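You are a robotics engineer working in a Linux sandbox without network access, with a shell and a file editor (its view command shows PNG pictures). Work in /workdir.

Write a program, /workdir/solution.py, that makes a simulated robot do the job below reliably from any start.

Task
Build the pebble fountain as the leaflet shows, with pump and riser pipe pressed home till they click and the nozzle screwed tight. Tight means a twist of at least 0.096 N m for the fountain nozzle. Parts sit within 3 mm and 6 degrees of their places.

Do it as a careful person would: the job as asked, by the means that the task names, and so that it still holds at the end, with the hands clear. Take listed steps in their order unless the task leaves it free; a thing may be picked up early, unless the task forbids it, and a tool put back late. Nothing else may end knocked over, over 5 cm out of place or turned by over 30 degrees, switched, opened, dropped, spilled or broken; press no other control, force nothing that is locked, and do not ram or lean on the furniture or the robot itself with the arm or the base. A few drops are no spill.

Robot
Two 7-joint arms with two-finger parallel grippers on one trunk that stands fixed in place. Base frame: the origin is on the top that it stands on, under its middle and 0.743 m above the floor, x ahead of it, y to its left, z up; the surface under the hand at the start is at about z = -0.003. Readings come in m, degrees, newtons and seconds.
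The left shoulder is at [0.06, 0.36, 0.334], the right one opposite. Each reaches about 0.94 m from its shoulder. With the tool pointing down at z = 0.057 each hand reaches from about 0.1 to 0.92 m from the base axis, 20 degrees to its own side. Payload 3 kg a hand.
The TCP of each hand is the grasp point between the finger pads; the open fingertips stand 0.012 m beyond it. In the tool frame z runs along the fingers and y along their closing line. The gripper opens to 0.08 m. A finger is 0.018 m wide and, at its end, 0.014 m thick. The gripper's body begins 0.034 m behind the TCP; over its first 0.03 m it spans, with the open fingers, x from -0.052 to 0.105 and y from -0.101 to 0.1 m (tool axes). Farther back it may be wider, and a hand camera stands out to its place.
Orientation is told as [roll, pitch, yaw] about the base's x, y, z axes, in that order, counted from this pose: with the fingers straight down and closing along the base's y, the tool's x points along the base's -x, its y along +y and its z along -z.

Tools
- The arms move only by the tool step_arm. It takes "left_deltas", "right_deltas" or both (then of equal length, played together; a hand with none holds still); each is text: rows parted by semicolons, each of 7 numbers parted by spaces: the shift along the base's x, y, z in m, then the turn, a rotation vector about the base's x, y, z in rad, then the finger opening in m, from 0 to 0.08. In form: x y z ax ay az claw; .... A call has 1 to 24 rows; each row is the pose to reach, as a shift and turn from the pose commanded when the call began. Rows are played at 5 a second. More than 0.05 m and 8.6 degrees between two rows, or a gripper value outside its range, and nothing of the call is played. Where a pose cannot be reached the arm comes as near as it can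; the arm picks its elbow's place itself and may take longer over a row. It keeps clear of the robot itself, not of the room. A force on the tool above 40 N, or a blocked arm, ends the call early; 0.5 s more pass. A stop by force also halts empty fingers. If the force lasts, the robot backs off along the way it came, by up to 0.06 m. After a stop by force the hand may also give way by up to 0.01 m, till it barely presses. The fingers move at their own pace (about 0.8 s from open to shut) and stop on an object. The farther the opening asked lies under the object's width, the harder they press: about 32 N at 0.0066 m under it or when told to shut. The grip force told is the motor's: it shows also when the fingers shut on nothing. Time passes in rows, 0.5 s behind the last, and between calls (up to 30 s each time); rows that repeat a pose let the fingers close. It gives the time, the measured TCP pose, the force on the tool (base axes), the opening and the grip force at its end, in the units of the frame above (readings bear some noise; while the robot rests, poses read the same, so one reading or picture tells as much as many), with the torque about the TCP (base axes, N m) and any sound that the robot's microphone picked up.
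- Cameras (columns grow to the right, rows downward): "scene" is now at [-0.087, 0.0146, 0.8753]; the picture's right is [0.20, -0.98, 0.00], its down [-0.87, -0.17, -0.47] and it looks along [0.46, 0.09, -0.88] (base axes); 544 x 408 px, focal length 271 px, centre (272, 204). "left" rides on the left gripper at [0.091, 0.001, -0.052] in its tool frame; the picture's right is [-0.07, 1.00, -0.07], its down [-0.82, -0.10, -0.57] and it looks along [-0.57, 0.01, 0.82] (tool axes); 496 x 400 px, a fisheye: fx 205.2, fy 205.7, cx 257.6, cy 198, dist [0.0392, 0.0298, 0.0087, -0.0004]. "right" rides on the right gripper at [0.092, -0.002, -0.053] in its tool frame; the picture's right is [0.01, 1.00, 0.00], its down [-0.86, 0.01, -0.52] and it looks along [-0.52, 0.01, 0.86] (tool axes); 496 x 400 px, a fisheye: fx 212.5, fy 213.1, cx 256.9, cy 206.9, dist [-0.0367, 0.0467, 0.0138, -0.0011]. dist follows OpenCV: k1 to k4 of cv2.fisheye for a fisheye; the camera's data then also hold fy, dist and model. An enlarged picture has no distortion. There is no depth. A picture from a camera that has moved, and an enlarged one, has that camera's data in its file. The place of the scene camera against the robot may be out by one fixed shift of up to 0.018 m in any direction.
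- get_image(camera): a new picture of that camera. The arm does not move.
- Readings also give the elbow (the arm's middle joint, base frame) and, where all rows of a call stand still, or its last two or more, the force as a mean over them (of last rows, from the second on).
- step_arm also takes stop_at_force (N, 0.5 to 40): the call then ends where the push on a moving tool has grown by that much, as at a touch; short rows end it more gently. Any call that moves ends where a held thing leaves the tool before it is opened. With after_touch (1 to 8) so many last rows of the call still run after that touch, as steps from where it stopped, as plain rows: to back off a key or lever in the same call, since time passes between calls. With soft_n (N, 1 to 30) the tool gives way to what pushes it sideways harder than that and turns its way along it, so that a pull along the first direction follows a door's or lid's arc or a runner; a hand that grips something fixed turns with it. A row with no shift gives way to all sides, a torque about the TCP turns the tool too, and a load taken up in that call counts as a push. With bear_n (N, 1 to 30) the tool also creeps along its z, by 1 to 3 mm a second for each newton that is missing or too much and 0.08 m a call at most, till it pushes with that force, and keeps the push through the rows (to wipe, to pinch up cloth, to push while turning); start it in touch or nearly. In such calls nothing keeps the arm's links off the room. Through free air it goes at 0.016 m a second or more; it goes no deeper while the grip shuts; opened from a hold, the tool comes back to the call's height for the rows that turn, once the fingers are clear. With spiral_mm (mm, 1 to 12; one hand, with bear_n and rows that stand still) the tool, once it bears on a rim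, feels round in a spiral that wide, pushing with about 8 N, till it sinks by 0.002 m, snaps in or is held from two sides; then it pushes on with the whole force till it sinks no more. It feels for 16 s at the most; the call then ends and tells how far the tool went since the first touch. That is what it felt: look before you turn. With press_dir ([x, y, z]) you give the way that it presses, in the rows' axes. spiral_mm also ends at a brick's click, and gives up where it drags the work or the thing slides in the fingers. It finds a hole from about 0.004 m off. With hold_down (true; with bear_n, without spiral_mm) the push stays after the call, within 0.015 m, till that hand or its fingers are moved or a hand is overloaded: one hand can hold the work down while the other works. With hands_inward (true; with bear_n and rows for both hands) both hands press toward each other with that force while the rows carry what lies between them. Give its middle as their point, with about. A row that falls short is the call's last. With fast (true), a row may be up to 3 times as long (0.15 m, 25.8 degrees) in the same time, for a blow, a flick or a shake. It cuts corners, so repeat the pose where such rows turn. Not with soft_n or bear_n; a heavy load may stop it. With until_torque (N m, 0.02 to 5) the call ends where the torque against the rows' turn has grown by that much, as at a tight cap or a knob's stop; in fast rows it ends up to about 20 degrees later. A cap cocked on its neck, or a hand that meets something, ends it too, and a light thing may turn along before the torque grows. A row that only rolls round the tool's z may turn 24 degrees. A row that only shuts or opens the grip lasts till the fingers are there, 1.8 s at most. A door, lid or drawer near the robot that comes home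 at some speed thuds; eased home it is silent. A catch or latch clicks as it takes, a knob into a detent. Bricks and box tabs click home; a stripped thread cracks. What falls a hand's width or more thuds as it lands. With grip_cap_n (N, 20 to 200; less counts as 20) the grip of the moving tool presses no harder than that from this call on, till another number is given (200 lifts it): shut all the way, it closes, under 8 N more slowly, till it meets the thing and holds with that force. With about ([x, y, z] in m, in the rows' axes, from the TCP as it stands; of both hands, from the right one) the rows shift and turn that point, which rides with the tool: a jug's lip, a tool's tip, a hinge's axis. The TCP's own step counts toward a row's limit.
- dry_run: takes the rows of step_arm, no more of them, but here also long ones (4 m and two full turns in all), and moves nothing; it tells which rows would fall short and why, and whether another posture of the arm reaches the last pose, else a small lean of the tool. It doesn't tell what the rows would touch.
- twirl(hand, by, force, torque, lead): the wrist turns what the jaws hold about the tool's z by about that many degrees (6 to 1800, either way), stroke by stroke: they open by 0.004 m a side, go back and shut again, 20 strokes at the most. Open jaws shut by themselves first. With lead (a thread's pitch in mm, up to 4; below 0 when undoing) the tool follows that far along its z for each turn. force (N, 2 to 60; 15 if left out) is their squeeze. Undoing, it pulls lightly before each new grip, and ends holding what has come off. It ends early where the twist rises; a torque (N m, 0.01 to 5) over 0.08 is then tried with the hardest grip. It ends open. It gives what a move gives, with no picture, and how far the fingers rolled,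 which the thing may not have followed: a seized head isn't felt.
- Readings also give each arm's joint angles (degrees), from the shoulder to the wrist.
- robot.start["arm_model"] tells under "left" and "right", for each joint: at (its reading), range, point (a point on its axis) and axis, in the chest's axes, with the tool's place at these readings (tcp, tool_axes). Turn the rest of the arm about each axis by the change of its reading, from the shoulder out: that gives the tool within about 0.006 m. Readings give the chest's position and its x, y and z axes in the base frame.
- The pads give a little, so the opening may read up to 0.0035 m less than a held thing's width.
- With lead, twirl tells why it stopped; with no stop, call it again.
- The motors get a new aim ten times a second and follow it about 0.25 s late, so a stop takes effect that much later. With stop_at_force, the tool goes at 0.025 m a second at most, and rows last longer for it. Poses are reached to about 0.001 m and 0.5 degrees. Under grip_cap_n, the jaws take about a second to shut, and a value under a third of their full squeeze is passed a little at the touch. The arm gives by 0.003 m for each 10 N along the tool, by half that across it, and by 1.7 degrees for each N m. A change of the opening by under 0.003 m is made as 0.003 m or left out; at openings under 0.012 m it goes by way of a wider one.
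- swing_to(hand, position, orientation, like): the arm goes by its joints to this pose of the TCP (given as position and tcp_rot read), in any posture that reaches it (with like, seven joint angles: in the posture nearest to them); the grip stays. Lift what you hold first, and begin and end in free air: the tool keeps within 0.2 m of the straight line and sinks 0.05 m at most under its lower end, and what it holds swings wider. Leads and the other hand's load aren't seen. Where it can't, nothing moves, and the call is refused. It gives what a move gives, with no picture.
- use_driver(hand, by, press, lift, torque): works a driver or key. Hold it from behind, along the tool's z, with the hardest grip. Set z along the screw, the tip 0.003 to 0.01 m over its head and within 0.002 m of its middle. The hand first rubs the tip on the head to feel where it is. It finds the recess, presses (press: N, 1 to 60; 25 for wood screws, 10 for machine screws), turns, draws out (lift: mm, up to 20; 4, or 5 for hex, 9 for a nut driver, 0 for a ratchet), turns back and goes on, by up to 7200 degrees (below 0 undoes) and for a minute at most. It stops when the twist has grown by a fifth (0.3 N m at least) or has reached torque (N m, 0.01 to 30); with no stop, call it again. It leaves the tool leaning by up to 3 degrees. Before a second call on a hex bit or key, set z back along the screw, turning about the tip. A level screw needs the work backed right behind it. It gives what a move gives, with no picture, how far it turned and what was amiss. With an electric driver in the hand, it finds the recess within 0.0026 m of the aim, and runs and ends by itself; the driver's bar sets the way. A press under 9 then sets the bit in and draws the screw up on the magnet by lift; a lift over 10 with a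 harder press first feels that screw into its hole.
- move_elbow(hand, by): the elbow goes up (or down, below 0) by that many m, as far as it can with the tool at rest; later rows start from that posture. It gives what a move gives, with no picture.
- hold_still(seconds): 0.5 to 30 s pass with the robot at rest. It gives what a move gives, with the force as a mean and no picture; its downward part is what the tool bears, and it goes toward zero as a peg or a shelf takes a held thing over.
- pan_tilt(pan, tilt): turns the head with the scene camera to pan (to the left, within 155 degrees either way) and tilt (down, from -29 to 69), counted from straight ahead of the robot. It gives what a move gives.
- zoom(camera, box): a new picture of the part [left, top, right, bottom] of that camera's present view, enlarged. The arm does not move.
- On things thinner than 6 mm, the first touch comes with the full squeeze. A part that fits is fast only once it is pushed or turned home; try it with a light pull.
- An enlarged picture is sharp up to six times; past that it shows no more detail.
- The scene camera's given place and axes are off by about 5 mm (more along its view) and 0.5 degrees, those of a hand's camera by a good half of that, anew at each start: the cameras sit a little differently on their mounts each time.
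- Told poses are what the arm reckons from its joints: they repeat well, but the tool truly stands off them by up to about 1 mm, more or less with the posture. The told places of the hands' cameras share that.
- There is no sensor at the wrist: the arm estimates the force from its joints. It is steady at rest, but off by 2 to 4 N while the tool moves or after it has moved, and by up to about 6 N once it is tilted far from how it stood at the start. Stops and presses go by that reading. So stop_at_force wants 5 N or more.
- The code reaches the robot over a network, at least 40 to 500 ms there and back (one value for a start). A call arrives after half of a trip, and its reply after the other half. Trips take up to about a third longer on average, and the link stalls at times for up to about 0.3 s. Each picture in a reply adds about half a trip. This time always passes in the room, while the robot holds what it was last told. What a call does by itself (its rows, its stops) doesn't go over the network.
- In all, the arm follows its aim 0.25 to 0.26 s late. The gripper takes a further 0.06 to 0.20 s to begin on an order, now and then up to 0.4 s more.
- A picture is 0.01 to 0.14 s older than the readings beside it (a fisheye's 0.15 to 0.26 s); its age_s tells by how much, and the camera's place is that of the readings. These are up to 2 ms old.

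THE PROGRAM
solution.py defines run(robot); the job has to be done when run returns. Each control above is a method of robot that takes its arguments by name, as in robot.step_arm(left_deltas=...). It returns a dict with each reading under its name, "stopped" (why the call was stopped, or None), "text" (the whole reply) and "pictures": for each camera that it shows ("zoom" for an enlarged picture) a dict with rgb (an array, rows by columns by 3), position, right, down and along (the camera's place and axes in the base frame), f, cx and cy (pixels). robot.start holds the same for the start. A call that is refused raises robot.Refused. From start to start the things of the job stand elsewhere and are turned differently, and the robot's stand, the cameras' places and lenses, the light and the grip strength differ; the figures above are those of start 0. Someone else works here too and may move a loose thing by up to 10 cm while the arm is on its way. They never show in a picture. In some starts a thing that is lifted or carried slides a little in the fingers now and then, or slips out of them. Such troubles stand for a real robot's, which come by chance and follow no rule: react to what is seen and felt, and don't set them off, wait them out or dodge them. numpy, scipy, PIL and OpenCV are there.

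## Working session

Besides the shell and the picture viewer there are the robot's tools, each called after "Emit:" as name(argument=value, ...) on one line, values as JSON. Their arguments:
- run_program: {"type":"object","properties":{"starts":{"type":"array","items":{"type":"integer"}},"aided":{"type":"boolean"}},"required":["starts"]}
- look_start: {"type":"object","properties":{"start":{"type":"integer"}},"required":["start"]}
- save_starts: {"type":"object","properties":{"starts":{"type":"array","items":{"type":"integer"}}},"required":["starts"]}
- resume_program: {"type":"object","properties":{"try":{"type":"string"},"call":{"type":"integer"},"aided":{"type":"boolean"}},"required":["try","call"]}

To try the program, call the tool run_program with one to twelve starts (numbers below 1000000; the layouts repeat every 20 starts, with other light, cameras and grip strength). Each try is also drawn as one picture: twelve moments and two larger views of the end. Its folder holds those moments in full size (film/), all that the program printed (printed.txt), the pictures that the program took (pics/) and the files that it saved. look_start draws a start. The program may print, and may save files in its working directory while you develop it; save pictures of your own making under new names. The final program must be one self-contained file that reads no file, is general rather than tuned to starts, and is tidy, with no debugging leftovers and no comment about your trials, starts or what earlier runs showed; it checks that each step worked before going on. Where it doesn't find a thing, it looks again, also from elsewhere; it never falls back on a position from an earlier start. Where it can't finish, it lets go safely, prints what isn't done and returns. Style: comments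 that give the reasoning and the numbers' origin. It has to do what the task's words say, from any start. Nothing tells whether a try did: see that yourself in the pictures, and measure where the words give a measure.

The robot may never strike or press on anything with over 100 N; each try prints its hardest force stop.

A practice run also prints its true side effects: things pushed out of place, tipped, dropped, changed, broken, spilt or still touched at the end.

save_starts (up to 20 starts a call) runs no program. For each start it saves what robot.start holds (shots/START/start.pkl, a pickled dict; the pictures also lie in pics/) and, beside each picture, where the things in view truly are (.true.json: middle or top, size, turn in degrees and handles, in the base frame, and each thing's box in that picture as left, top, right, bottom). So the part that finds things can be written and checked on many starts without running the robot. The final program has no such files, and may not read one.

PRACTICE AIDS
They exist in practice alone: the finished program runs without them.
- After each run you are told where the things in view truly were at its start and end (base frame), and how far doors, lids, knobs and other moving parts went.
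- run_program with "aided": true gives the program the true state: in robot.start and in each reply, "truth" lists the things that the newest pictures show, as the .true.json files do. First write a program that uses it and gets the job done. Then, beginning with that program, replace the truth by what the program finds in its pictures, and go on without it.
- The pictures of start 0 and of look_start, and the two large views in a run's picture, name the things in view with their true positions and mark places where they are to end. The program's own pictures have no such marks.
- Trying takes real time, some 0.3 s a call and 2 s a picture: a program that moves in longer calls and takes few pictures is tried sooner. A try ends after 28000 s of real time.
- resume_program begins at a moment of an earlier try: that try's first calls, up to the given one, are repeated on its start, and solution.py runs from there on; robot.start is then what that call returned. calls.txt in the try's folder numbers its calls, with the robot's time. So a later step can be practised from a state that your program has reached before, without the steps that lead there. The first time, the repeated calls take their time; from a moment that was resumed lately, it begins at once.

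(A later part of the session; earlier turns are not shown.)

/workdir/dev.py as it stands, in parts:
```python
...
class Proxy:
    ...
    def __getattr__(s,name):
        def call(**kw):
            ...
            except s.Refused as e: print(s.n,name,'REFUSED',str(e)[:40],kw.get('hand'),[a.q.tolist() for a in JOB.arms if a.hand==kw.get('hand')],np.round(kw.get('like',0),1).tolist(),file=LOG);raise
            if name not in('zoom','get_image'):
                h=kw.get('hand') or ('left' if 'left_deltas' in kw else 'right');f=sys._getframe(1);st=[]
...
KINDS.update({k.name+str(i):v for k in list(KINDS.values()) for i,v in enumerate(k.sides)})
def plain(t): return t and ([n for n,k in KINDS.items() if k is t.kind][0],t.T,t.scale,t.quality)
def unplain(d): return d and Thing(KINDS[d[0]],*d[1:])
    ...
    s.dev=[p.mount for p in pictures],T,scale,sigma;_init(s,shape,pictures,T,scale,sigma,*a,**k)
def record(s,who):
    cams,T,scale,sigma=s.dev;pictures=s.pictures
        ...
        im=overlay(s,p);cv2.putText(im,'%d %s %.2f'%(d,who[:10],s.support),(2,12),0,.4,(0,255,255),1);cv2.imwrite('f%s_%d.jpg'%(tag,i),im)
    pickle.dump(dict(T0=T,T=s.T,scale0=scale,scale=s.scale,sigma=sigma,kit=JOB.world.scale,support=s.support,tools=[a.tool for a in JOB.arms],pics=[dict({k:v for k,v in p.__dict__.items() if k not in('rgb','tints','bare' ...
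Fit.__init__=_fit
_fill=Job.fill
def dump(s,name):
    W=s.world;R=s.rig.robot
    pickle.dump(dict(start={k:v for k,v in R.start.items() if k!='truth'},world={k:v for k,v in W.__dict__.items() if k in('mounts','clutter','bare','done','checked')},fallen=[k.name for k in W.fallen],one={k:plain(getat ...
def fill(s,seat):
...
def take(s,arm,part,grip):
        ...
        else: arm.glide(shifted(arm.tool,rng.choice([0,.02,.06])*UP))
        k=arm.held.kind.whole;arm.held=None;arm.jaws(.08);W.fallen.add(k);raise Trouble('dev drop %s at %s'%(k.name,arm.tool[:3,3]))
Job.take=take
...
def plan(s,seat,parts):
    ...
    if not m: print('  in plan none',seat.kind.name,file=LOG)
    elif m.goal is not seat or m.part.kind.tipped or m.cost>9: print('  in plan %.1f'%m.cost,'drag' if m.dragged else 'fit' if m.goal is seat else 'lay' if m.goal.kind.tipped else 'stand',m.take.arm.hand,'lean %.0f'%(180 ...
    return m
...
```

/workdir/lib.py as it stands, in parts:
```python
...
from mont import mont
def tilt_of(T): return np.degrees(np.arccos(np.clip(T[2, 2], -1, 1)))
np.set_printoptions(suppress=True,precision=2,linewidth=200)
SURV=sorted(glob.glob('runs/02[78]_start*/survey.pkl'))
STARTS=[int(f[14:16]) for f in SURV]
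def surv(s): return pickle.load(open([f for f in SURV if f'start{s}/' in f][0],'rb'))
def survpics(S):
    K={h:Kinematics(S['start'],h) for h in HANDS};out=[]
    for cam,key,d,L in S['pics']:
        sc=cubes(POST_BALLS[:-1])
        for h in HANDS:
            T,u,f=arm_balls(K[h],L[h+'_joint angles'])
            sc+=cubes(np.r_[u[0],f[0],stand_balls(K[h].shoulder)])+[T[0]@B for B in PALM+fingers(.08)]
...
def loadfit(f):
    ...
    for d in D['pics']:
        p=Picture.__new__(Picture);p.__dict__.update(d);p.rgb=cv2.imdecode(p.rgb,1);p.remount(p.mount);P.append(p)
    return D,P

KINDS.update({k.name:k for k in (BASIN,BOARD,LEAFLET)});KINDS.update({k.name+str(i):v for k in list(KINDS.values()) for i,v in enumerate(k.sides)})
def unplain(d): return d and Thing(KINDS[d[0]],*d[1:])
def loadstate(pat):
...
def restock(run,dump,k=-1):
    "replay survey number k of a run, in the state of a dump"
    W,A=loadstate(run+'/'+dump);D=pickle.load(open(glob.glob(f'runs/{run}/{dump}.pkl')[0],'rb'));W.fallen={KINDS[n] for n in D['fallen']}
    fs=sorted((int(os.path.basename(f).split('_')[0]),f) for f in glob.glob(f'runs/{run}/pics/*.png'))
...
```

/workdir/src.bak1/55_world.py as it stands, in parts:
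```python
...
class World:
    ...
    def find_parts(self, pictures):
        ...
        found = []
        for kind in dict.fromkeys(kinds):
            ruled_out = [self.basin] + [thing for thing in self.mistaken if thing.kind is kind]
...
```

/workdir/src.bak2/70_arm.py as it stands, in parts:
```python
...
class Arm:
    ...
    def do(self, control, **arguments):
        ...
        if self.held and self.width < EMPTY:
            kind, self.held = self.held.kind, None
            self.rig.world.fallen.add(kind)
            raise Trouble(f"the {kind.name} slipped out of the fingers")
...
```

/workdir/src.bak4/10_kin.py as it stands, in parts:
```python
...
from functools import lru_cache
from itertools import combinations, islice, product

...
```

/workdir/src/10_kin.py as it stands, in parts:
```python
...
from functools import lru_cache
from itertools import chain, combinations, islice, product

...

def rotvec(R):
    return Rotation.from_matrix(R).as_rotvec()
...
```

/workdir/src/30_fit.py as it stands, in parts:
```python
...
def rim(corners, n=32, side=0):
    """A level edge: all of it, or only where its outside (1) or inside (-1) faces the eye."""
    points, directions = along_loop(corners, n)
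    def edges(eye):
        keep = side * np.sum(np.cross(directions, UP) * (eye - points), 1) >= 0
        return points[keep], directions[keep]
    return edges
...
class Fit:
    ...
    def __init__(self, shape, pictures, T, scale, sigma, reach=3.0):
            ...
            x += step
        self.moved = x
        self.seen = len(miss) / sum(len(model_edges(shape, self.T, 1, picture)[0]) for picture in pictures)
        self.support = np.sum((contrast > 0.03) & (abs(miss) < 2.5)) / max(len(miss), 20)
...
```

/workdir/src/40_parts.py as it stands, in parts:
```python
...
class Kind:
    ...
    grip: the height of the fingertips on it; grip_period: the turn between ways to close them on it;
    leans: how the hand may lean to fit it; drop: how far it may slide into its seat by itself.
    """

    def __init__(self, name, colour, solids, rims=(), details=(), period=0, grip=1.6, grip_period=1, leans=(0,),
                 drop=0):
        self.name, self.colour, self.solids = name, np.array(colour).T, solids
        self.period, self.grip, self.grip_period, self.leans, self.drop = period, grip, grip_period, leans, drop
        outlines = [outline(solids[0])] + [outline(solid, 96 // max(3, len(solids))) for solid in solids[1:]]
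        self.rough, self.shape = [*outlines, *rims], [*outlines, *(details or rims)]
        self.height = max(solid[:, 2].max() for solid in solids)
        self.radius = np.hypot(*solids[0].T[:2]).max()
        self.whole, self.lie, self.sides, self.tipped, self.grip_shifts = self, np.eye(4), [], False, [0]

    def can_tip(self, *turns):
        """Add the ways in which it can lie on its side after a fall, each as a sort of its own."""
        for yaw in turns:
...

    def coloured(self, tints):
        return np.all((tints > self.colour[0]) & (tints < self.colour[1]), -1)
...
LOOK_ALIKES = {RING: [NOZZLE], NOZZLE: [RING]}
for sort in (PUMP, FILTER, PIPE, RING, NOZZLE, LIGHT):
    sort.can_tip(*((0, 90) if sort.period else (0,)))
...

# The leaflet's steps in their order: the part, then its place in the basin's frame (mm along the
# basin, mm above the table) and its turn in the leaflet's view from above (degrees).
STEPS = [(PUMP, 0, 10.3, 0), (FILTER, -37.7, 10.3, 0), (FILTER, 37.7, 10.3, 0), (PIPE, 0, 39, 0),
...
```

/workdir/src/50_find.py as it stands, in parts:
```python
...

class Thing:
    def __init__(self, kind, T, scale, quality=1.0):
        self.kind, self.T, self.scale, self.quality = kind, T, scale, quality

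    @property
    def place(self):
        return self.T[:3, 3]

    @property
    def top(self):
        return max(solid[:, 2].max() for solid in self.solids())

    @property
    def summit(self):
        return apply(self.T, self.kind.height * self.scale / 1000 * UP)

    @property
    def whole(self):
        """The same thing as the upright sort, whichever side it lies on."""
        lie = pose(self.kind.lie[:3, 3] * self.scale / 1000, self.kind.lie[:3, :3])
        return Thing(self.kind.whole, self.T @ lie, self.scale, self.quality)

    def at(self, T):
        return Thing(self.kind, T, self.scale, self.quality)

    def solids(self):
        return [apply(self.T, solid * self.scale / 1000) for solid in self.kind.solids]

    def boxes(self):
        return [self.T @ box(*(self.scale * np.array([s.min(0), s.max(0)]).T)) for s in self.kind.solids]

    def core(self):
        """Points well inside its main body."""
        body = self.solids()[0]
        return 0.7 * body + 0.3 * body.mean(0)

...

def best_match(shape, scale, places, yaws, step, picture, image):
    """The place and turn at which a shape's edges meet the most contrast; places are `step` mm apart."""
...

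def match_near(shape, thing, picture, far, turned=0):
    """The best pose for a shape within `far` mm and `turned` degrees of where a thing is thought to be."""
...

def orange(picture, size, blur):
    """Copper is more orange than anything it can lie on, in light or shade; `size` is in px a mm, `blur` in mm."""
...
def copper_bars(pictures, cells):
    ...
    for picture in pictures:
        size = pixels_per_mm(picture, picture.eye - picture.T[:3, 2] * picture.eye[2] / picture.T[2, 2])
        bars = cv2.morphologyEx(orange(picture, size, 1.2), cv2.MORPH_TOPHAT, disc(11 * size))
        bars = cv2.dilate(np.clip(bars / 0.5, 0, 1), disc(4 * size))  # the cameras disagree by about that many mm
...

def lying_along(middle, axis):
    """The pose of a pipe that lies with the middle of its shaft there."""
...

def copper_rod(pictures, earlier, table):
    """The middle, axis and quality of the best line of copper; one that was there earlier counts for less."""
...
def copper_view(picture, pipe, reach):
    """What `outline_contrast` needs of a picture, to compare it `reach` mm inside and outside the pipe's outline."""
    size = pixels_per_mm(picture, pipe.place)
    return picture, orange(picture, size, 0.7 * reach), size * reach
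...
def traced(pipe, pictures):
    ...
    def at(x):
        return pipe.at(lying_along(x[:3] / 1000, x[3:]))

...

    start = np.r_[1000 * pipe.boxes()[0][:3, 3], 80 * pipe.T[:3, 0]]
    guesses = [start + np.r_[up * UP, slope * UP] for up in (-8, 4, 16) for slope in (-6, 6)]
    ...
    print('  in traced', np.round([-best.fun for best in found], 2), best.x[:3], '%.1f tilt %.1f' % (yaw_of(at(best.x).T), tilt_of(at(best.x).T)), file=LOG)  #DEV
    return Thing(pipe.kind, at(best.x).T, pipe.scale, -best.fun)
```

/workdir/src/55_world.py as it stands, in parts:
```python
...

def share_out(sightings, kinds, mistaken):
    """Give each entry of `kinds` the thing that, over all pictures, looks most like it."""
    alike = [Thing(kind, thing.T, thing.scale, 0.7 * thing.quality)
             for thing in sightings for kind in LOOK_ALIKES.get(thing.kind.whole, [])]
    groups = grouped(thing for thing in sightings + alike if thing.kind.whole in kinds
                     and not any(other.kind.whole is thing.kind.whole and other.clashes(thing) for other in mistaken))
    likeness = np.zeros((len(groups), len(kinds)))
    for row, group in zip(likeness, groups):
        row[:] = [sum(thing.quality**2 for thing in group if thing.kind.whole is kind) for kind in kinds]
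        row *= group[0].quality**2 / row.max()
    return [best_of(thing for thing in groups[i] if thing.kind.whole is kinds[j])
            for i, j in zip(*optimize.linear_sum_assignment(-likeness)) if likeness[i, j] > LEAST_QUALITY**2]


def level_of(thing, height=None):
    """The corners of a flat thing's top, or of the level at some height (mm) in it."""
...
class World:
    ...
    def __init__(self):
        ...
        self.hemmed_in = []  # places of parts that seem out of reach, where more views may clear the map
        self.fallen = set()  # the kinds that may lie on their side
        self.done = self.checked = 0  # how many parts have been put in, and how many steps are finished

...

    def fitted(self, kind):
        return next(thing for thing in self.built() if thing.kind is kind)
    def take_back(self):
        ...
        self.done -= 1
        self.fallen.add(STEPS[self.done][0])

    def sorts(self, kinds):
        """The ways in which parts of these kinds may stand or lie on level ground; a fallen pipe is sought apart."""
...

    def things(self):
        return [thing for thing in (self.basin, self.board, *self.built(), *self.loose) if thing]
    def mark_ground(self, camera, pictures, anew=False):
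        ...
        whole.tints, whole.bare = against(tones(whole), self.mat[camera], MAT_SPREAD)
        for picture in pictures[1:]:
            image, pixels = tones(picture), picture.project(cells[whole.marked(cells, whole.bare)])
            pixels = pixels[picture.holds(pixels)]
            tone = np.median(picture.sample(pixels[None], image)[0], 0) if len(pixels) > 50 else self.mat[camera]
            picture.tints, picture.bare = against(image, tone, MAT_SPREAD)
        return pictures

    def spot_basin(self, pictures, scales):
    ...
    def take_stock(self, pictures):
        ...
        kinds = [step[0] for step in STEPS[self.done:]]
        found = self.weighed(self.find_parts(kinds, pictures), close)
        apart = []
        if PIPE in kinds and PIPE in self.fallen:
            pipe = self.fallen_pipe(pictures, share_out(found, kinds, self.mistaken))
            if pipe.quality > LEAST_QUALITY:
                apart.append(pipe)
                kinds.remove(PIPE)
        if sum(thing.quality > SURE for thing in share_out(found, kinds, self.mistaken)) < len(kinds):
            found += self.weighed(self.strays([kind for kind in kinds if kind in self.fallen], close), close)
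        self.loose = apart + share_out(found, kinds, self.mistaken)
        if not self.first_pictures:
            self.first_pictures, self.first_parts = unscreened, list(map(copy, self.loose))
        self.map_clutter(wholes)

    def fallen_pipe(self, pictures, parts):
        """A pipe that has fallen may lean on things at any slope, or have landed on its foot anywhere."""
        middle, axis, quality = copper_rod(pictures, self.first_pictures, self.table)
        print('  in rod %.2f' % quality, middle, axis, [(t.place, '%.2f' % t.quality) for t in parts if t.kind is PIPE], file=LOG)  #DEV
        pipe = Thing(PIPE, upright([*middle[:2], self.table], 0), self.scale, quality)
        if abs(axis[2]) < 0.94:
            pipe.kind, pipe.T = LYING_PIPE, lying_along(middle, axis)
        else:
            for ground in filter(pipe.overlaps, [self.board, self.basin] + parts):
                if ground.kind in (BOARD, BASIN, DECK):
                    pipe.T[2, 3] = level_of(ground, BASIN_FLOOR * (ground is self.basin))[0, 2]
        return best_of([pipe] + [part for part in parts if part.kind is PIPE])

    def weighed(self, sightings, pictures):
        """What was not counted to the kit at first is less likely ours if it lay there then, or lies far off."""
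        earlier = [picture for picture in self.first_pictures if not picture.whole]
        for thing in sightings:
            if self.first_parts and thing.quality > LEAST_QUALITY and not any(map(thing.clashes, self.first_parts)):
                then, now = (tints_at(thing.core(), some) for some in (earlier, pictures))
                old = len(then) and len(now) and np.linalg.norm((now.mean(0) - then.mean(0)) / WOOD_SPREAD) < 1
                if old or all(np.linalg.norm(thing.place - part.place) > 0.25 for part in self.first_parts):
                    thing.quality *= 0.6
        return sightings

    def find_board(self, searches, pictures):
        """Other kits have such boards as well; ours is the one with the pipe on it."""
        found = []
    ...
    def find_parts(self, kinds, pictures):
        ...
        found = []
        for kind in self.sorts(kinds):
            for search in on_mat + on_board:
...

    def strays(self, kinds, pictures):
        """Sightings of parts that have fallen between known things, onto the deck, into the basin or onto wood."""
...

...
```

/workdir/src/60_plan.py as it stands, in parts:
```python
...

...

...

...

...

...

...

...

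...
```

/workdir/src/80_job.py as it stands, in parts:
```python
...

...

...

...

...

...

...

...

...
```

```bash
cd /workdir && cat > tmp/e.py <<'E'
exec(open('ed.py').read())
# ---- geometry
sub('10','''def rotvec(R):''','''def tilt_of(T):
    return np.degrees(np.arccos(np.clip(T[2, 2], -1, 1)))


def between(a, b):
    """The least rotation that takes one direction to another."""
    axis = np.cross(a, b + np.array([1e-9, 2e-9, 0]))  # opposite directions leave the axis open
    return turn(unit(axis), np.degrees(np.arctan2(np.linalg.norm(axis), np.dot(a, b))))


def rotvec(R):''')
sub('10','import chain, combinations','import combinations')
# ---- fit
sub('30','''    """A level edge: all of it, or only where its outside (1) or inside (-1) faces the eye."""''','''    """A level edge that shows from above: all of it, or only where its outside (1) or inside (-1) faces the eye."""''')
sub('30','''        keep = side * np.sum(np.cross(directions, UP) * (eye - points), 1) >= 0
''','''        keep = (side * np.sum(np.cross(directions, UP) * (eye - points), 1) >= 0) & (eye[2] > points[:, 2])
''')
sub('30','''        self.moved = x
''','''        self.moved, self.count = x, len(miss)
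''')
# ---- parts
between('40','''    leans: how the hand may lean to fit it;''','''    def coloured(''','''    leans: how the hand may lean to fit it; drop: how far it may slide into its seat by itself.
    """

    def __init__(self, name, colour, solids, rims=(), details=(), period=0, grip=1.6, grip_period=1, leans=(0,),
                 drop=0):
        self.name, self.colour, self.solids = name, np.array(colour).T, solids
        self.period, self.grip, self.grip_period, self.leans, self.drop = period, grip, grip_period, leans, drop
        outlines = [outline(solids[0])] + [outline(solid, 96 // max(3, len(solids))) for solid in solids[1:]]
        self.rough, self.shape = [*outlines, *rims], [*outlines, *(details or rims)]
        self.height = max(solid[:, 2].max() for solid in solids)
        self.radius = np.hypot(*solids[0].T[:2]).max()
        bulk = max(solids, key=lambda solid: np.ptp(solid, axis=0).prod())
        self.halves, self.waist = np.ptp(bulk, axis=0) / 2, (bulk[:, 2].min() + bulk[:, 2].max()) / 2

''')
between('40','''for sort in (PUMP, FILTER''','''
# The leaflet's steps''','''SHEER = (RING, NOZZLE)  # their sides hold the fingers up to the top
REVERSIBLE = (RING, FILTER)  # either end may be up
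''')
# ---- find
between('50','''class Thing:''','''    def solids(self):''','''class Thing:
    def __init__(self, kind, T, scale, quality=1.0, fallen=False):
        self.kind, self.T, self.scale, self.quality, self.fallen = kind, T, scale, quality, fallen

    @property
    def place(self):
        return self.T[:3, 3]

    @property
    def middle(self):
        return apply(self.T, self.kind.waist * self.scale / 1000 * UP)

    @property
    def top(self):
        return max(solid[:, 2].max() for solid in self.solids())

    @property
    def bottom(self):
        return min(solid[:, 2].min() for solid in self.solids())

    @property
    def tumbled(self):
        return tilt_of(self.T) > 4

    def at(self, T):
        return Thing(self.kind, T, self.scale, self.quality, self.fallen)

    def posed(self, middle, rotation):
        return self.at(pose(middle, rotation) @ pose(-self.kind.waist * self.scale / 1000 * UP))

    def resting(self, rotation):
        """The thing so turned, on the level of the origin and right over that."""
        return self.posed(-self.posed(0 * UP, rotation).bottom * UP, rotation)

''')
sub('50','''def orange(picture, size, blur):''','''def ground_scale(picture):
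    """Pixels a mm, where the picture's middle meets the table."""
    return pixels_per_mm(picture, picture.eye - picture.T[:3, 2] * picture.eye[2] / picture.T[2, 2])


def likeness(picture, samples):
    """For each pixel, from 0 to 1: how much more common its tint is among the samples than in the picture."""
    def bins(tints):
        return tuple(np.clip(tints / [0.06, 0.07, 0.12] + 30, 0, 59).astype(int).reshape(-1, 3).T)

    def spread(tints):
        counts = np.zeros((60, 60, 60))
        np.add.at(counts, bins(tints), 1)
        return ndimage.gaussian_filter(counts / counts.sum(), 1)

    part, whole = spread(samples), spread(picture.tints[::3, ::3])
    return np.float32(part / (part + 2 * whole + 2e-5))[bins(picture.tints)].reshape(picture.bare.shape) * ~picture.bare


def blobs(part, samples, picture, known):
    """How much each pixel is the middle of a patch of the part's size and colour; and which show known things."""
    size, taken = ground_scale(picture), picture.silhouette(known, 4 * ground_scale(picture))
    like = likeness(picture, samples) * ~taken
    small, large = np.sort(part.kind.halves)[1:]
    inner, outer = (cv2.blur(like, (1 + 2 * int(radius * size),) * 2) for radius in (0.8 * small, 1.5 * large + 8))
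    return np.maximum(inner - 1.5 * outer, 0), taken


def blob_votes(views, points, occlusion):
    """For each point in space, the mean of `blobs` over the pictures that can tell."""
    votes, voters = np.zeros(len(points)), np.ones(len(points))
    for picture, (image, taken) in views:
        tells = picture.marked(points, ~taken) & (picture.shows(points) if occlusion else True)
        votes += tells * picture.marked(points, image)
        voters += tells
    return votes / (voters if occlusion else np.sqrt(voters))


def attitudes(kind):
    """Rotations some 18 degrees apart that cover the ways in which a part can lie, as far as its outline tells."""
    k = np.arange(60 if kind.period else 120)
    z, around = 1 - k / 59.5, 2.4 * k  # the golden angle spreads the axes evenly
    axes = np.c_[np.sqrt(1 - z**2) * np.cos(around), np.sqrt(1 - z**2) * np.sin(around), z]
    return [between(UP, axis) @ turn(UP, yaw) for axis in axes for yaw in range(0, 180, 15 if kind.period else 180)]


def likeliest_poses(part, pictures, images, step):
    """The part in each attitude, shifted by up to `step` mm to where its edges meet most contrast; the best first."""
    shifts, rated = np.array(list(product((-1, 0, 1), repeat=3))) * step / 1000, []
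    aparts = [0.8 * step * pixels_per_mm(picture, part.middle) for picture in pictures]
    for guess in (part.posed(part.middle, rotation) for rotation in attitudes(part.kind)):
        score = sum(edge_scores(part.kind.rough, guess.T, part.scale, shifts, *view)
                    for view in zip(aparts, pictures, images))
        rated.append((score.max(), shifted(guess.T, shifts[score.argmax()])))
    return [T for _, T in sorted(rated, key=first, reverse=True)]


def pose_of(part, samples, pictures):
    """A part that may lie anyhow, as close pictures from several places show it; `samples` are its tints."""
    kind, like = part.kind, [likeness(picture, samples) for picture in pictures]
    step = max(2.0, kind.radius / 12)

    def fitted(T, tilt=8, reach=step):
        return Fit(kind.shape, pictures, T, part.scale, doubt(3, 3, tilt, 8), reach)

    def evidence(fit):
        """Edges that are not there reach a closeness of 0.35. In doubt, a part is the right way up."""
        return (fit.closeness - 0.35 + 0.02 * fit.T[2, 2]) * fit.count

    images = [edge_image(picture, mask, 0.4 * step * pixels_per_mm(picture, part.middle))
              for picture, mask in zip(pictures, like)]
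    rough = part.at(max(map(fitted, [part.T] + likeliest_poses(part, pictures, images, step)[:12]), key=evidence).T)
    ways_round = [rough.T[:3, :3] * signs for signs in ((1, 1, 1), (-1, -1, 1), (1, -1, -1), (-1, 1, -1))]
    fit = max((fitted(rough.posed(rough.middle, rotation).T) for rotation in ways_round
               if kind not in REVERSIBLE or rotation[2, 2] >= 0), key=evidence)
    found = part.at(fit.T)
    level = fitted(found.posed(found.middle, between(fit.T[:3, 2], UP) @ fit.T[:3, :3]).T, 0)
    if tilt_of(fit.T) < 20 and level.closeness > fit.closeness - 0.08:  # two more freedoms alone gain up to that
        fit, found = level, part.at(level.T)
    coloured = np.mean([mask[picture.silhouette(found.solids())].mean() for picture, mask in zip(pictures, like)])
    found.quality = fit.support * min(1.0, coloured / 0.3)
    found.fit, found.coloured = fit, coloured  #DEV
    return found


def orange(picture, size, blur):''')
between('50','''def best_match(shape''','''def match_near(''','''def edge_scores(shape, T, scale, shifts, apart, picture, image):
    """The contrast between `apart` px inside and outside a shape's edges, for each of some shifts."""
    points, directions = (x[::3] for x in model_edges(shape, T, scale, picture))
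    across = max(1.0, apart) * edge_pixels(picture, points, directions)[1]
    pixels = picture.project(points + shifts[:, None])
    change = picture.sample(pixels + across, image) - picture.sample(pixels - across, image)
    contrast = np.linalg.norm(change[..., :3], axis=2)
    return np.mean((contrast / (contrast + 0.15) + abs(change[..., 3])) * picture.holds(pixels), 1)


def best_match(shape, scale, places, yaws, step, picture, image):
    """The place and turn at which a shape's edges meet the most contrast; places are `step` mm apart."""
    middle = places.mean(0)
    apart = 0.8 * step * pixels_per_mm(picture, model_edges(shape, upright(middle), scale, picture)[0].mean(0))
    best = -1, None, scale
    for yaw in yaws:
        score = edge_scores(shape, upright(middle, yaw), scale, places - middle, apart, picture, image)
        if score.max() > best[0]:
            best = score.max(), upright(places[score.argmax()], yaw), scale
    return best


''')
sub('50','''        size = pixels_per_mm(picture, picture.eye - picture.T[:3, 2] * picture.eye[2] / picture.T[2, 2])
        bars''','''        size = ground_scale(picture)
        bars''')
between('50','def lying_along(','def copper_rod(','')
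sub('50','''pixels_per_mm(picture, pipe.place)''','''pixels_per_mm(picture, pipe.middle)''')
sub('50','''        return pipe.at(lying_along(x[:3] / 1000, x[3:]))''','''        return pipe.posed(x[:3] / 1000, between(UP, x[3:]))''')
sub('50','''np.r_[1000 * pipe.boxes()[0][:3, 3], 80 * pipe.T[:3, 0]]''','''np.r_[1000 * pipe.middle, 80 * pipe.T[:3, 2]]''')
sub('50','''pipe.scale, -best.fun)''','''pipe.scale, -best.fun, fallen=True)''')
# ---- world
between('55','''    alike = [Thing(kind''','''def level_of(''','''    alike = [Thing(kind, thing.T, thing.scale, 0.7 * thing.quality)
             for thing in sightings for kind in LOOK_ALIKES.get(thing.kind, [])]
    groups = grouped(thing for thing in sightings + alike if thing.kind in kinds and not among(thing, mistaken))
    merits = np.zeros((len(groups), len(kinds)))
    for row, group in zip(merits, groups):
        row[:] = [sum(thing.quality**2 for thing in group if thing.kind is kind) for kind in kinds]
        row *= group[0].quality**2 / row.max()
    return [best_of(thing for thing in groups[i] if thing.kind is kinds[j])
            for i, j in zip(*optimize.linear_sum_assignment(-merits)) if merits[i, j] > LEAST_QUALITY**2]


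''')
sub('55','''def share_out(''','''def among(thing, others):
    return any(other.kind is thing.kind and other.clashes(thing) for other in others)


def share_out(''')
sub('55','''        self.fallen = set()  # the kinds that may lie on their side
''','''        self.lost = {}  # for each kind of which a part has fallen, where that happened
''')
sub('55','''        self.fallen.add(STEPS[self.done][0])
''','''        self.lost[STEPS[self.done][0]] = self.basin.place
''')
between('55','''    def sorts(self''','''    def things(self''','')
sub('55','self.sorts(kinds):','dict.fromkeys(kinds):')
between('55','''        for picture in pictures[1:]:
            image, pixels''','''        return pictures''','''        for picture in pictures[1:]:
            image, common = tones(picture), cells[picture.holds(picture.project(cells))]
            near, far = (p.sample(p.project(common)[None], x)[0] for p, x in ((picture, image), (whole, whole.tints)))
            on_mat = whole.marked(common, whole.bare)
            tone = np.median(near[on_mat] if on_mat.sum() > 50 else near - far, 0)
            picture.tints, picture.bare = against(image, tone, MAT_SPREAD)
''')
between('55','''        found = self.weighed(self.find_parts(kinds, pictures), close)''','''    def weighed(''','''        found = self.weighed(self.find_parts(kinds, pictures), close)
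        known = [thing for thing in self.loose if not thing.fallen]
        self.loose = share_out(found, kinds, self.mistaken)
        for thing in self.loose:
            thing.fallen = thing.kind in self.lost and not among(thing, known)
        if not self.first_pictures:
            self.first_pictures, self.first_parts = unscreened, list(map(copy, self.loose))
        self.map_clutter(wholes)

    def tints_of(self, kind):
        """The tints that parts of a kind had in the first survey."""
        solids = [solid for part in self.first_parts if part.kind is kind for solid in part.solids()]
        return np.concatenate([picture.tints[picture.silhouette([solid]) & ~picture.bare]
                               for picture in self.first_pictures for solid in solids
                               if not picture.whole and picture.shows(solid).all()])

    def blob_views(self, part, pictures, things):
        """Each picture with its patches of the part's colour, leaving out those that are known things."""
        known = [solid for thing in things if thing.quality > SURE and not thing.fallen and thing.kind is not DECK
                 for solid in thing.solids()]
        tints = self.tints_of(part.kind)
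        return [(picture, blobs(part, tints, picture, known)) for picture in pictures if not picture.whole]

    def leads(self, kind, pictures):
        """Where a fallen part may be: at patches of its colour that are new, or where its shape was seen."""
        seen = [thing for thing in self.loose if thing.kind is kind and thing.fallen]
        if kind is PIPE:
            return [best_of([self.fallen_pipe(pictures)] + seen)]
        part = Thing(kind, np.eye(4), self.scale, LEAST_QUALITY, fallen=True)
        now = self.blob_views(part, pictures, self.loose + self.built())
        cells = (map_cells(0.006, self.table)[:, :, None] + np.arange(0.008, 0.22, 0.012)[:, None] * UP).reshape(-1, 3)
        cells = cells[(cells[:, 2] < self.table + 0.035) | (np.hypot(*(cells - self.basin.place).T[:2]) < 0.15)]
        cells = cells[np.argsort(-blob_votes(now, cells, occlusion=False))[:5000]]
        then = self.blob_views(part, self.first_pictures, self.first_parts)
        scores, leads = blob_votes(now, cells, occlusion=True) - blob_votes(then, cells, occlusion=True), []
        while len(leads) < 3 and scores.max() > 0.05:
            leads.append(part.posed(cells[scores.argmax()], np.eye(3)))
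            leads[-1].score = scores.max()  #DEV
            scores[np.hypot(*(cells - leads[-1].place).T[:2]) < 0.02 + kind.radius / 1000] = 0
        sure = [thing for thing in seen if thing.quality > SURE and any(map(thing.overlaps, leads))]
        return sure or leads[:1] + seen + leads[1:]

    def close_up(self, part, pictures):
        """A fallen part as close pictures show it."""
        if part.kind is PIPE:
            return traced(part, pictures)
        steps = np.linspace(-0.03, 0.03, 25)
        cells = part.middle + np.array(list(product(steps, steps, 2 * steps)))
        cells = cells[cells[:, 2] > self.table]
        votes = blob_votes(self.blob_views(part, pictures, self.loose + self.built()), cells, occlusion=True)
        middle = cells[votes >= 0.93 * votes.max()].mean(0)
        return pose_of(part, middle, self.tints_of(part.kind), pictures)

    def fallen_pipe(self, pictures):
        """A pipe that has fallen may lean on things at any slope, or have landed on its foot anywhere."""
        middle, axis, quality = copper_rod(pictures, self.first_pictures, self.table)
        print('  in rod %.2f' % quality, middle, axis, file=LOG)  #DEV
        pipe = Thing(PIPE, upright([*middle[:2], self.table], 0), self.scale, quality, fallen=True)
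        if abs(axis[2]) < 0.94:
            return pipe.posed(middle, between(UP, axis))
        for ground in filter(pipe.overlaps, [self.board, self.basin] + self.loose):
            if ground.kind in (BOARD, BASIN, DECK):
                pipe.T[2, 3] = level_of(ground, BASIN_FLOOR * (ground is self.basin))[0, 2]
        return pipe

''')
sub('50','''def pose_of(part, samples, pictures):
    """A part that may lie anyhow, as close pictures from several places show it; `samples` are its tints."""''','''def pose_of(part, middle, samples, pictures):
    """A part that may lie anyhow about `middle`, as close pictures show it; `samples` are its tints."""''')
sub('50','''    rough = part.at(max(map(fitted, [part.T] + likeliest_poses(part, pictures, images, step)[:12]), key=evidence).T)
''','''    guesses = [part.T] + likeliest_poses(part.posed(middle, np.eye(3)), pictures, images, step)[:12]
    rough = part.at(max(map(fitted, guesses), key=evidence).T)
''')
between('55','''    def strays(self''','''    def map_clutter(''','')
# ---- plan
sub('60','''ANY_LEAN = (0, 10, -10, 20, -20, 30, -30, 45, 52, 60)  # beyond these, the camera or the housing meets the table''','''ANY_LEAN = (0, 10, -10, 20, -20, 30, -30, 45, 52, 60, -38, -45)  # beyond these, the hand meets the table''')
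between('60','RIGHTING = ','\n# Where a hand works','')
between('60','''def ends_of(thing):''','''class Planner:''','''def squared(part, tool):
    """The part as the closing jaws leave it: between them, with its nearest pair of sides square to them."""
    closing, rotation = tool[:3, 1], part.T[:3, :3]
    x, y, z = closing @ rotation
    normal = max(np.diag([x, y, z]) if part.kind.period else np.array([[x, y, 0], [0, 0, z]]), key=np.linalg.norm)
    middle = part.middle - closing * (closing @ (part.middle - tool[:3, 3]))
    return part.posed(middle, between(rotation @ normal, closing) @ rotation)


def grips_on(part, leans, step):
    """Poses of the tool for taking a part, each with how much higher (m) it may stay, and a price."""
    kind, metres = part.kind, part.scale / 1000
    if tilt_of(part.T) < 30:
        spare = np.ptp(kind.solids[0][:, 2]) * metres / (2 if kind in SHEER else 4)
        for lean, yaw in product(leans, range(0, 360, max(step, kind.grip_period))):
            yield grip_on(part, yaw, lean), spare, 0
    if not part.fallen or kind is DECK or kind is PIPE and not part.tumbled:
        return
    # A fallen part is also taken with the fingers level, from wherever they hardly turn it as they close.
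    facing = [np.degrees(np.arctan2(y, x)) for x, y, z in part.T[:3, 2 * (not kind.period):3].T if abs(z) < 0.98]
    yaws = np.unique(np.add.outer(facing or [0], range(0, 360, 90 if kind.period else 30)).round() % 360)
    cloud = np.concatenate(part.solids())
    jolts = [abs(np.concatenate(squared(part, upright(part.middle, yaw)).solids()) - cloud).max() for yaw in yaws]
    deep, longest = min(0.009, part.middle[2] - part.bottom - 0.0016), kind.halves.argmax()
    length = part.T[:3, longest] * kind.halves[longest] * metres
    for lean, (yaw, jolt), share in product(leans, zip(yaws, jolts), (0, 0.4, -0.4, 0.75, -0.75)):
        tool = upright(part.middle + share * length, yaw) @ pose([0.003 * lean / 45, 0, 0], tool_axes(0, lean))
        off_middle = (kind.radius > 30) * 0.4 + (kind is PIPE)
        if jolt < min(jolts) + 0.005 and abs(share) <= off_middle * (abs(unit(length) @ tool[:3, 1]) < 0.5):
            down = tips_height(tool) - tool[2, 3] + deep
            yield shifted(tool, -down * UP), deep, 3 * (not part.tumbled) + 300 * jolt + 3 * abs(share)


def rests(held, opening):
    """Ways to put a held part on level ground, the most upright first. From a slant it falls onto its foot."""
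    axis, easy = held.T[:3, 2], tool_axes(0, 10).T @ UP
    steepest = np.degrees(np.arctan(held.kind.halves[:2].min() / held.kind.waist)) - 5
    for tilt in [0, *np.arange(10, steepest, 5), 90, tilt_of(pose(rotation=between(easy, UP)) @ held.T)]:
        up = turn(unit(np.cross(axis, easy)), tilt) @ axis  # the vertical, in the tool's frame
        rest = held.resting(between(up @ held.T[:3, :3], UP))
        lowest = apply(rest.T @ inverse(held.T), hand_skin(round(1000 * opening))[0])[:, 2].min()
        if up[2] < -0.35 and lowest > -MOST_FALL:
            yield rest


''')
sub('60','''        if leave_out and leave_out.kind.whole in world.fallen:''','''        if leave_out and leave_out.fallen:''')
sub('60','''np.minimum(self.heights[low], leave_out.place[2])''','''np.minimum(self.heights[low], max(leave_out.bottom, world.table))''')
sub('60','''can carry its part from there sideways."""''','''can go sideways from there with what it holds."""''')
sub('60','''== 0 and self.passes(arm.part(T))''','''== 0 and (not arm.held or self.passes(arm.part(T)))''')
between('60','''        kind = part.kind
        for lean, yaw, along''','''    def touches(''','''        for grip, spare, price in grips_on(part, leans, step):
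            opening = opening_for(part, grip)
            higher = self.lift_needed(grip, opening)
            if opening <= WIDEST and higher <= spare:
                grip = shifted(grip, higher * UP)
                load = load_balls(part, grip)
                for arm in self.arms:
                    station = self.station(arm, grip, self.rise_needed(grip, HOVER, load))
                    if station:
                        yield station._replace(strain=station.strain + 400 * higher + price), opening, load

''')
between('60','''        best, sources = None''','''        return best

    def laid_out''','''        best = None
        for rank, lean in enumerate(leans):
            if best and best.cost < EASY + rank:  # easy enough: the later leans are second choices
                break
            for (take, opening, load), T in product(self.takes(part, [lean], step), equivalents(goal)):
                leave = self.delivery(take.arm, T @ inverse(part.T) @ take.tool, opening, load, **limits)
                if leave and (not best or take.strain + leave.strain + rank < best.cost):
                    best = Move(take.strain + leave.strain + rank, part, take, goal, False)
''')
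sub('60','''    def laid_out(self, part, yaws):
        """The part put down on bare mat,''','''    def laid_out(self, part, yaws):
        """A resting part put on bare mat,''')
sub('60','''part.at(upright(spot, yaw)) for yaw''','''part.at(upright(spot, yaw) @ part.T) for yaw''')
between('60','''        return self.transfer(part, seat, RIGHTING''','''    def staging(''','''        if part.tumbled:  # only the pipe is long enough to be set upright by a level hand
            return self.transfer(part, seat, (30, 15, 45, 0, -30, -15), **self.limits(seat)) if part.kind is PIPE else None
        return self.transfer(part, seat, part.kind.leans, **self.limits(seat))

    def righting(self, part):
        """A move that puts a tumbled part in the open, as nearly upright as the grip on it allows."""
        best = None
        for lean in ANY_LEAN:
            for take, opening, _ in self.takes(part, [lean]):
                for rest in islice(rests(part.at(inverse(take.tool) @ squared(part, take.tool).T), opening), 1):
                    move = Move(take.strain + 1.5 * EASY + tilt_of(rest.T) / 6, part, take, None, False)
                    best = min(best or move, move, key=first)
            if best and best.cost < 2.5 * EASY:
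                break
        return best

    def layings(self, part, seat):
        """Moves that lay the part out in the open, turned to suit the next move."""
        step = 15 if any(self.takes(part, ANY_LEAN)) else 5
        turns = np.array([0, 90, 45, -45, -90, 135, -135, 180])[:part.kind.period // 45 or 1]
        most = 8 * len(turns) * any(self.takes(part, ANY_LEAN, step))
        for staged in islice(self.laid_out(part.resting(np.eye(3)), yaw_of(seat.T) + turns), most):
            later = self.fitting(staged, seat)
            move = later and self.transfer(part, staged, ANY_LEAN, step, most_drop=0.002)
            if move:
                yield move._replace(cost=move.cost + later.cost)

''')
sub('60','''        for count, move in enumerate(self.layings(part, seat)):''','''        for count, move in enumerate(() if part.tumbled else self.layings(part, seat)):''')
sub('60','''no place mends a hard take
                break
        return best
''','''no place mends a hard take
                break
        return best or part.fallen and self.righting(part)
''')
sub('60','''        if part.kind is PIPE or not any(self.touches(part.summit, [0 * UP])):  # the pipe would topple''','''        summit = np.r_[part.middle[:2], part.top]
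        if part.kind is PIPE or not any(self.touches(summit, [0 * UP])):  # the pipe would topple''')
sub('60','''- part.place[2]) > 0.005, 1)''','''- part.bottom) > 0.005, 1)''')
sub('60','''self.touches(part.summit, shifts)''','''self.touches(summit, shifts)''')
sub('60','''# Taking a part at a station and bringing it to a goal: through the air, or dragged along the ground.''','''# Taking a part at a station and bringing it to a goal (None: into the open), through the air or dragged.''')
# ---- arm
sub('70','''self.held.kind.whole, None
            self.rig.world.fallen.add(kind)''','''self.held.kind, None
            self.rig.world.lost[kind] = self.tool[:3, 3]''')
# ---- job
sub('80','''def nearest_turn(''','''def best_views(views, count):
    """Of some pairs of a merit and a camera's shift, the shifts that show most and lie well apart."""
    def merit(some):
        apart = min(np.linalg.norm(a[1] - b[1]) for a, b in combinations(some, 2))
        return sum(map(first, some)) + min(0.6 * (count - 1), 10 * apart)
    return [shift for _, shift in max(combinations(views, count), key=merit, default=[(0, 0 * UP)])]


def nearest_turn(''')
between('80','''        pair = max(combinations(views, 2)''','''            arm.move(shifted(above, offset))''','''        offsets, pictures, wide = best_views(views, 2), [], []
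        arm.move(above)
        for offset in offsets:
''')
sub('80','offset is pair[-1][1]','offset is offsets[-1]')
sub('80','''        walls = [basin.T @ pose(rotation=basin.scale * np.eye(3)) @ B for B in WALLS]
''','''        walls = self.world.walls()
''')
sub('55','''    def fitted(self, kind):''','''    def walls(self):
        return [self.basin.T @ pose(rotation=self.scale * np.eye(3)) @ B for B in WALLS]

    def fitted(self, kind):''')
between('80','''        for spot in [(0.45, -0.2)''','''    def check_neighbours(''','''        spots = [(0.45, -0.2), (0.3, -0.58), (0.45, 0.2), (0.3, 0.58)] + 2 * world.hemmed_in
        if world.lost:  # it may lie behind the basin or the stack, or have rolled toward the robot
            spots += [world.basin.place + [0.15, 0, 0]] + [place - [0.1, 0, 0] for place in world.lost.values()]
        for spot in sorted(spots, key=lambda spot: spot[1]):
            arm = self.arms[int(spot[1] < 0)]
            below = np.r_[spot[:2] + self.rig.random.uniform(-0.05, 0.05, 2), 0]
            if self.look_at(arm, planner, below, 0.5, 35):
                views = [arm.picture(), arm.picture(below + circle(0.25, 0))]
                pictures += world.mark_ground(arm.hand, views, anew=True)
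        unscreened = list(map(copy, pictures))
        world.take_stock(pictures)
        for kind in world.lost:
            self.seek(kind, unscreened)
            world.map_clutter([picture for picture in pictures if picture.whole])

    def seek(self, kind, pictures):
        """Follow the leads to a fallen part, until a close look bears one out."""
        world = self.world
        for picture in pictures:
            picture.screens = picture.robot + world.fountain()
        for lead in world.leads(kind, pictures):
            print('  in lead %.2f %.2f' % (getattr(lead, 'score', 0), lead.quality), 1000 * lead.middle, file=LOG)  #DEV
            if self.size_up(lead):
                world.loose = [lead] + [thing for thing in world.loose if not (
                    thing.kind is kind and thing.fallen or thing.clashes(lead) and (thing.kind is kind or thing.quality < SURE))]
                return

    def close_views(self, part):
        """Three pictures of a part from above. The hand only shifts between them, so they share the arm's error."""
        planner, fountain, pictures = self.planner(), self.world.fountain(), []
        for arm in self.arms_over(planner, part.middle, 0.3):
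            arm.jaws(WIDEST)
            centre, views = arm.tool, []
            for offset in np.r_[circle(0, 0, 1), circle(0.05, 0, 8), circle(0.1, 0, 12)]:
                view = arm.view_from(shifted(centre, offset))
                view.screens += fountain
                if planner.can_sidestep(arm, centre, offset):
                    views.append((view.shows(surround(part, 0.01)).mean() - np.linalg.norm(offset), offset))
            for offset in best_views(views, 3) * (len(views) > 4):
                arm.move(shifted(centre, offset))
                views = [arm.picture(), arm.picture(surround(part, 0.035))]
                pictures.append(self.world.mark_ground(arm.hand, views)[1])
                pictures[-1].screens += fountain
                arm.glide(centre)
            if pictures:
                break
        return pictures

    def size_up(self, part):
        """See how a fallen part lies; tells whether it is there."""
        if part.kind is PIPE and not part.tumbled:  # that shows badly from above
            return part.quality > LEAST_QUALITY
        pictures = self.close_views(part)
        seen = pictures and self.world.close_up(part, pictures)
        if seen: sized(self, part, seen, pictures)  #DEV
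        if not seen or seen.quality < 0.5:
            return False
        part.T, part.quality = seen.T, CLOSE_UP
        return True

''')
sub('55','''    def fitted(self, kind):''','''    def fountain(self):
        """Boxes round what stands of it."""
        return self.walls() + [B for thing in self.built() for B in thing.boxes()]

    def fitted(self, kind):''')
sub('80','''> 0.6:
                    raise Trouble(f"the {thing.kind.name} is no longer''','''> 0.6:
                    self.world.mistaken.append(thing)
                    raise Trouble(f"the {thing.kind.name} is no longer''')
sub('80','is other.kind.whole))','is other.kind))')
sub('80','''        world.fallen.add(seat.kind)
''','''        world.lost.setdefault(seat.kind, world.basin.place)
        for part in parts:
            part.fallen = True
''')
between('80','''    def size_up(self, pipe):''','''    def take(self''','''    def examine(self, arm, part):
        """Settle from close by that the part is what it seemed, and just how it lies."""
        world, fits = self.world, {}
        picture = arm.picture(surround(part, 0.015))
        picture.screens += world.fountain()
        if part.tumbled:  # one view can only tell that it is still there
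            there = (outline_contrast(part, *copper_view(picture, part, 3)) > 0.2 if part.kind is PIPE
                     else Fit(part.kind.shape, [picture], part.T, part.scale, doubt(3, 1, 2, 2)).support > 0.3)
            record(Fit(part.kind.shape, [picture], part.T, part.scale, doubt(3, 1, 2, 2)), 'still')  #DEV
            if not there:
                raise Trouble(f"the {part.kind.name} is no longer where it was")
            return
        for kind in [part.kind] + LOOK_ALIKES.get(part.kind, []):
            turned = bool(kind.period)
            guess = match_near(kind.shape, part, picture, 12, 8 * turned)
            fits[best_fit(kind, [picture], [guess], part.scale, doubt(3, 0.5, yaw=3 * turned), 2)] = kind
        fit = closest(fits)
        record(fit, 'examine')  #DEV
        if fit.support < 0.4 or fits[fit] is not part.kind:
            world.mistaken.append(part)
            raise Trouble(f"the {part.kind.name} is not where it seemed to be")
        part.T, part.quality = pose([*fit.T[:2, 3], part.place[2]], fit.T[:3, :3]), CLOSE_UP

''')
sub('80','''if kind.whole not in self.world.fallen or tips''','''if not part.fallen or tips''')
sub('80','kind.whole in SOFT','kind in SOFT')
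sub('80','''        narrowest = np.ptp(kind.solids[kind in (PIPE, DECK)][:, :2], axis=0).min() * part.scale / 1000''','''        narrowest = np.ptp(kind.solids[kind in (PIPE, DECK)], axis=0)[:2 + part.tumbled].min() * part.scale / 1000''')
between('80','''        if kind is LYING_PIPE:  # the jaws''','''        else:
            guesses = [part.T, match''','''        if part.tumbled:
            guesses = [squared(part, arm.tool).T] + [part.T] * (kind is not PIPE)
            sigma = doubt(1.5, 0.8, yaw=1) if kind is PIPE else doubt(2, 1, 3, 3)
''')
sub('80','''inverse(arm.tool) @ fit.T, fit.scale)''','''inverse(arm.tool) @ fit.T, fit.scale, fallen=part.fallen)''')
between('80','''        anywhere = (laid.T for laid''','''    # ---- fitting it''','''        anywhere = (laid.T for rest in rests(arm.held, opening) for laid in planner.laid_out(rest, YAWS[::2]))
        station = easiest(stations(wanted) or stations(anywhere), f"put the {arm.held.kind.name} down")
        arm.visit(planner, station)
        arm.move(shifted(station.tool, 0.045 * UP))
        self.feel_down(arm, station.tool, 0.006, -0.002)
        rest = arm.held.resting(arm.part(station.tool).T[:3, :3])
        part = rest.at(shifted(rest.T, [*self.let_go(arm).middle[:2], self.world.table]))
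        part.quality = JUST_MOVED
        self.world.loose.append(part)
        closing = arm.tool[:3, 1]  # the fingers leave along their own faces, since the part may lean on one
        arm.move(shifted(arm.tool, 0.05 * unit(UP - closing[2] * closing)), step=0.01)

''')
sub('80','''            if parts and parts[0].kind is LYING_PIPE and parts[0].quality < CLOSE_UP:
                self.size_up(parts[0])
''','''            if parts and parts[0].fallen and parts[0].quality == JUST_MOVED and not self.size_up(parts[0]):
                raise Trouble(f"the {seat.kind.name} did not stay where it was put")
''')
between('80','''                if part.kind is not move.goal.kind:''','''                if move.goal is seat:''','')
sub('80','''self.lay_down(arm, equivalents(move.goal))''','''self.lay_down(arm, equivalents(move.goal) if move.goal else ())''')
sub('80','''        arm = self.fetch(seat, [part for part in self.world.loose if part.kind.whole is seat.kind])
''','''        parts = [part for part in self.world.loose if part.kind is seat.kind]
        # One that has fallen comes first: it may lie in the way of the build.
        arm = self.fetch(seat, [part for part in parts if part.fallen and part.quality == CLOSE_UP] or parts)
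''')
sub('80','''        self.let_go(arm)
        self.world.done += 1
''','''        if self.let_go(arm).fallen or len(parts) == 1:
            self.world.lost.pop(seat.kind, None)
        self.world.done += 1
''')
sub('80','''                self.world.fallen.add(arm.held.kind.whole)
                self.lay_down(arm)''','''                self.world.lost[arm.held.kind], arm.held.fallen = arm.tool[:3, 3], True
                self.lay_down(arm)''')
# ---- dev
sub('dev.py','''def tilt_of(T): return np.degrees(np.arccos(np.clip(T[2, 2], -1, 1)))
''','')
sub('dev.py','''KINDS.update({k.name+str(i):v for k in list(KINDS.values()) for i,v in enumerate(k.sides)})
''','')
sub('dev.py','t.T,t.scale,t.quality)','t.T,t.scale,t.quality,t.fallen)')
sub('dev.py','fallen=[k.name for k in W.fallen]','lost={k.name:v for k,v in W.lost.items()}')
sub('dev.py',"('loose','leaflets','mistaken')","('loose','leaflets','mistaken','first_parts')")
sub('dev.py','k=arm.held.kind.whole;arm.held=None;arm.jaws(.08);W.fallen.add(k)','k=arm.held.kind;arm.held=None;arm.jaws(.08);W.lost[k]=arm.tool[:3,3]')
sub('dev.py',"m.part.kind.tipped or m.cost>9","m.part.fallen or m.cost>9")
sub('dev.py',"'lay' if m.goal.kind.tipped else 'stand'","'stage' if m.goal else 'right'")
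sub('dev.py',"m.goal.place,","m.goal and m.goal.place,")
sub('dev.py',"W.fallen={KINDS[n] for n in D['fallen']}","W.lost={KINDS[n]:v for n,v in D['lost'].items()}")
sub('dev.py',"def record(s,who):","def record(s,who,**more):")
sub('dev.py',"pickle.dump(dict(T0=T,","pickle.dump(dict(more,T0=T,")
sub('dev.py',"if k not in('rgb','tints','bare','robot')},","if k not in('rgb','tints','bare','robot')},tone=None if p.tints is None else (tones(p)-p.tints)[0,0],")
sub('dev.py',"            if name not in('zoom','get_image'):","            s.truth=L.get('truth') or s.truth\n            if name not in('zoom','get_image'):")
sub('dev.py','''_fill=Job.fill
''','''def truth_near(s,kind,at):
    c=[t for t in s.rig.robot.truth or [] if kind.name in t['name']]
    return min(c,key=lambda t:np.linalg.norm(t['centre']-at),default=None)
def sized(s,part,seen,pictures):
    tr=truth_near(s,part.kind,part.middle);fit=getattr(seen,'fit',None) or Fit(part.kind.shape,pictures,seen.T,seen.scale,doubt())
    print('  in sized',part.kind.name,'q %.2f col %.2f tilt %.0f'%(seen.quality,getattr(seen,'coloured',0),tilt_of(seen.T)),(1000*seen.middle).round(),tr and ((1000*np.array(tr['centre'])).round(),tr['tilt']),file=LOG)
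    record(fit,'sized',truth=tr,part=plain(part),tints=np.float16(s.world.tints_of(part.kind)),table=s.world.table,known=[plain(t) for t in s.world.loose+s.world.built()])
_fill=Job.fill
''')
sub('lib.py','''def tilt_of(T): return np.degrees(np.arccos(np.clip(T[2, 2], -1, 1)))
''','''LOG=open('/dev/null','w')
''')
sub('lib.py',";KINDS.update({k.name+str(i):v for k in list(KINDS.values()) for i,v in enumerate(k.sides)})","")
sub('lib.py',"Thing(KINDS[d[0]],*d[1:])","Thing(KINDS[d[0].rstrip('01')],*d[1:])")
sub('lib.py',"p.remount(p.mount);P.append(p)","p.remount(p.mount);P.append(p)\n        if d.get('tone') is not None: p.tints,p.bare=against(tones(p),d['tone'],MAT_SPREAD)")
E
./py tmp/e.py; ./build.sh; grep -n "\.whole\b" src/*.py | grep -v "picture.whole\|self.whole"; grep -n "tipped\|\.sides\|LYING_PIPE\|ends_of\|\.fallen\.\|in world.fallen\|summit\b" src/*.py | cut -c1-150
```

```text
src/60_plan.py:389:        summit = np.r_[part.middle[:2], part.top]
src/60_plan.py:390:        if part.kind is PIPE or not any(self.touches(summit, [0 * UP])):  # the pipe would topple
src/60_plan.py:399:            rated = [(at.strain + 10 * (1 + at.tool[2, 2]), at) for at in self.touches(summit, shifts)]
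src/60_plan.py:407:                    cost += EASY * (2.5 + 3 * part.kind.tipped)  # for the moves still to come
```

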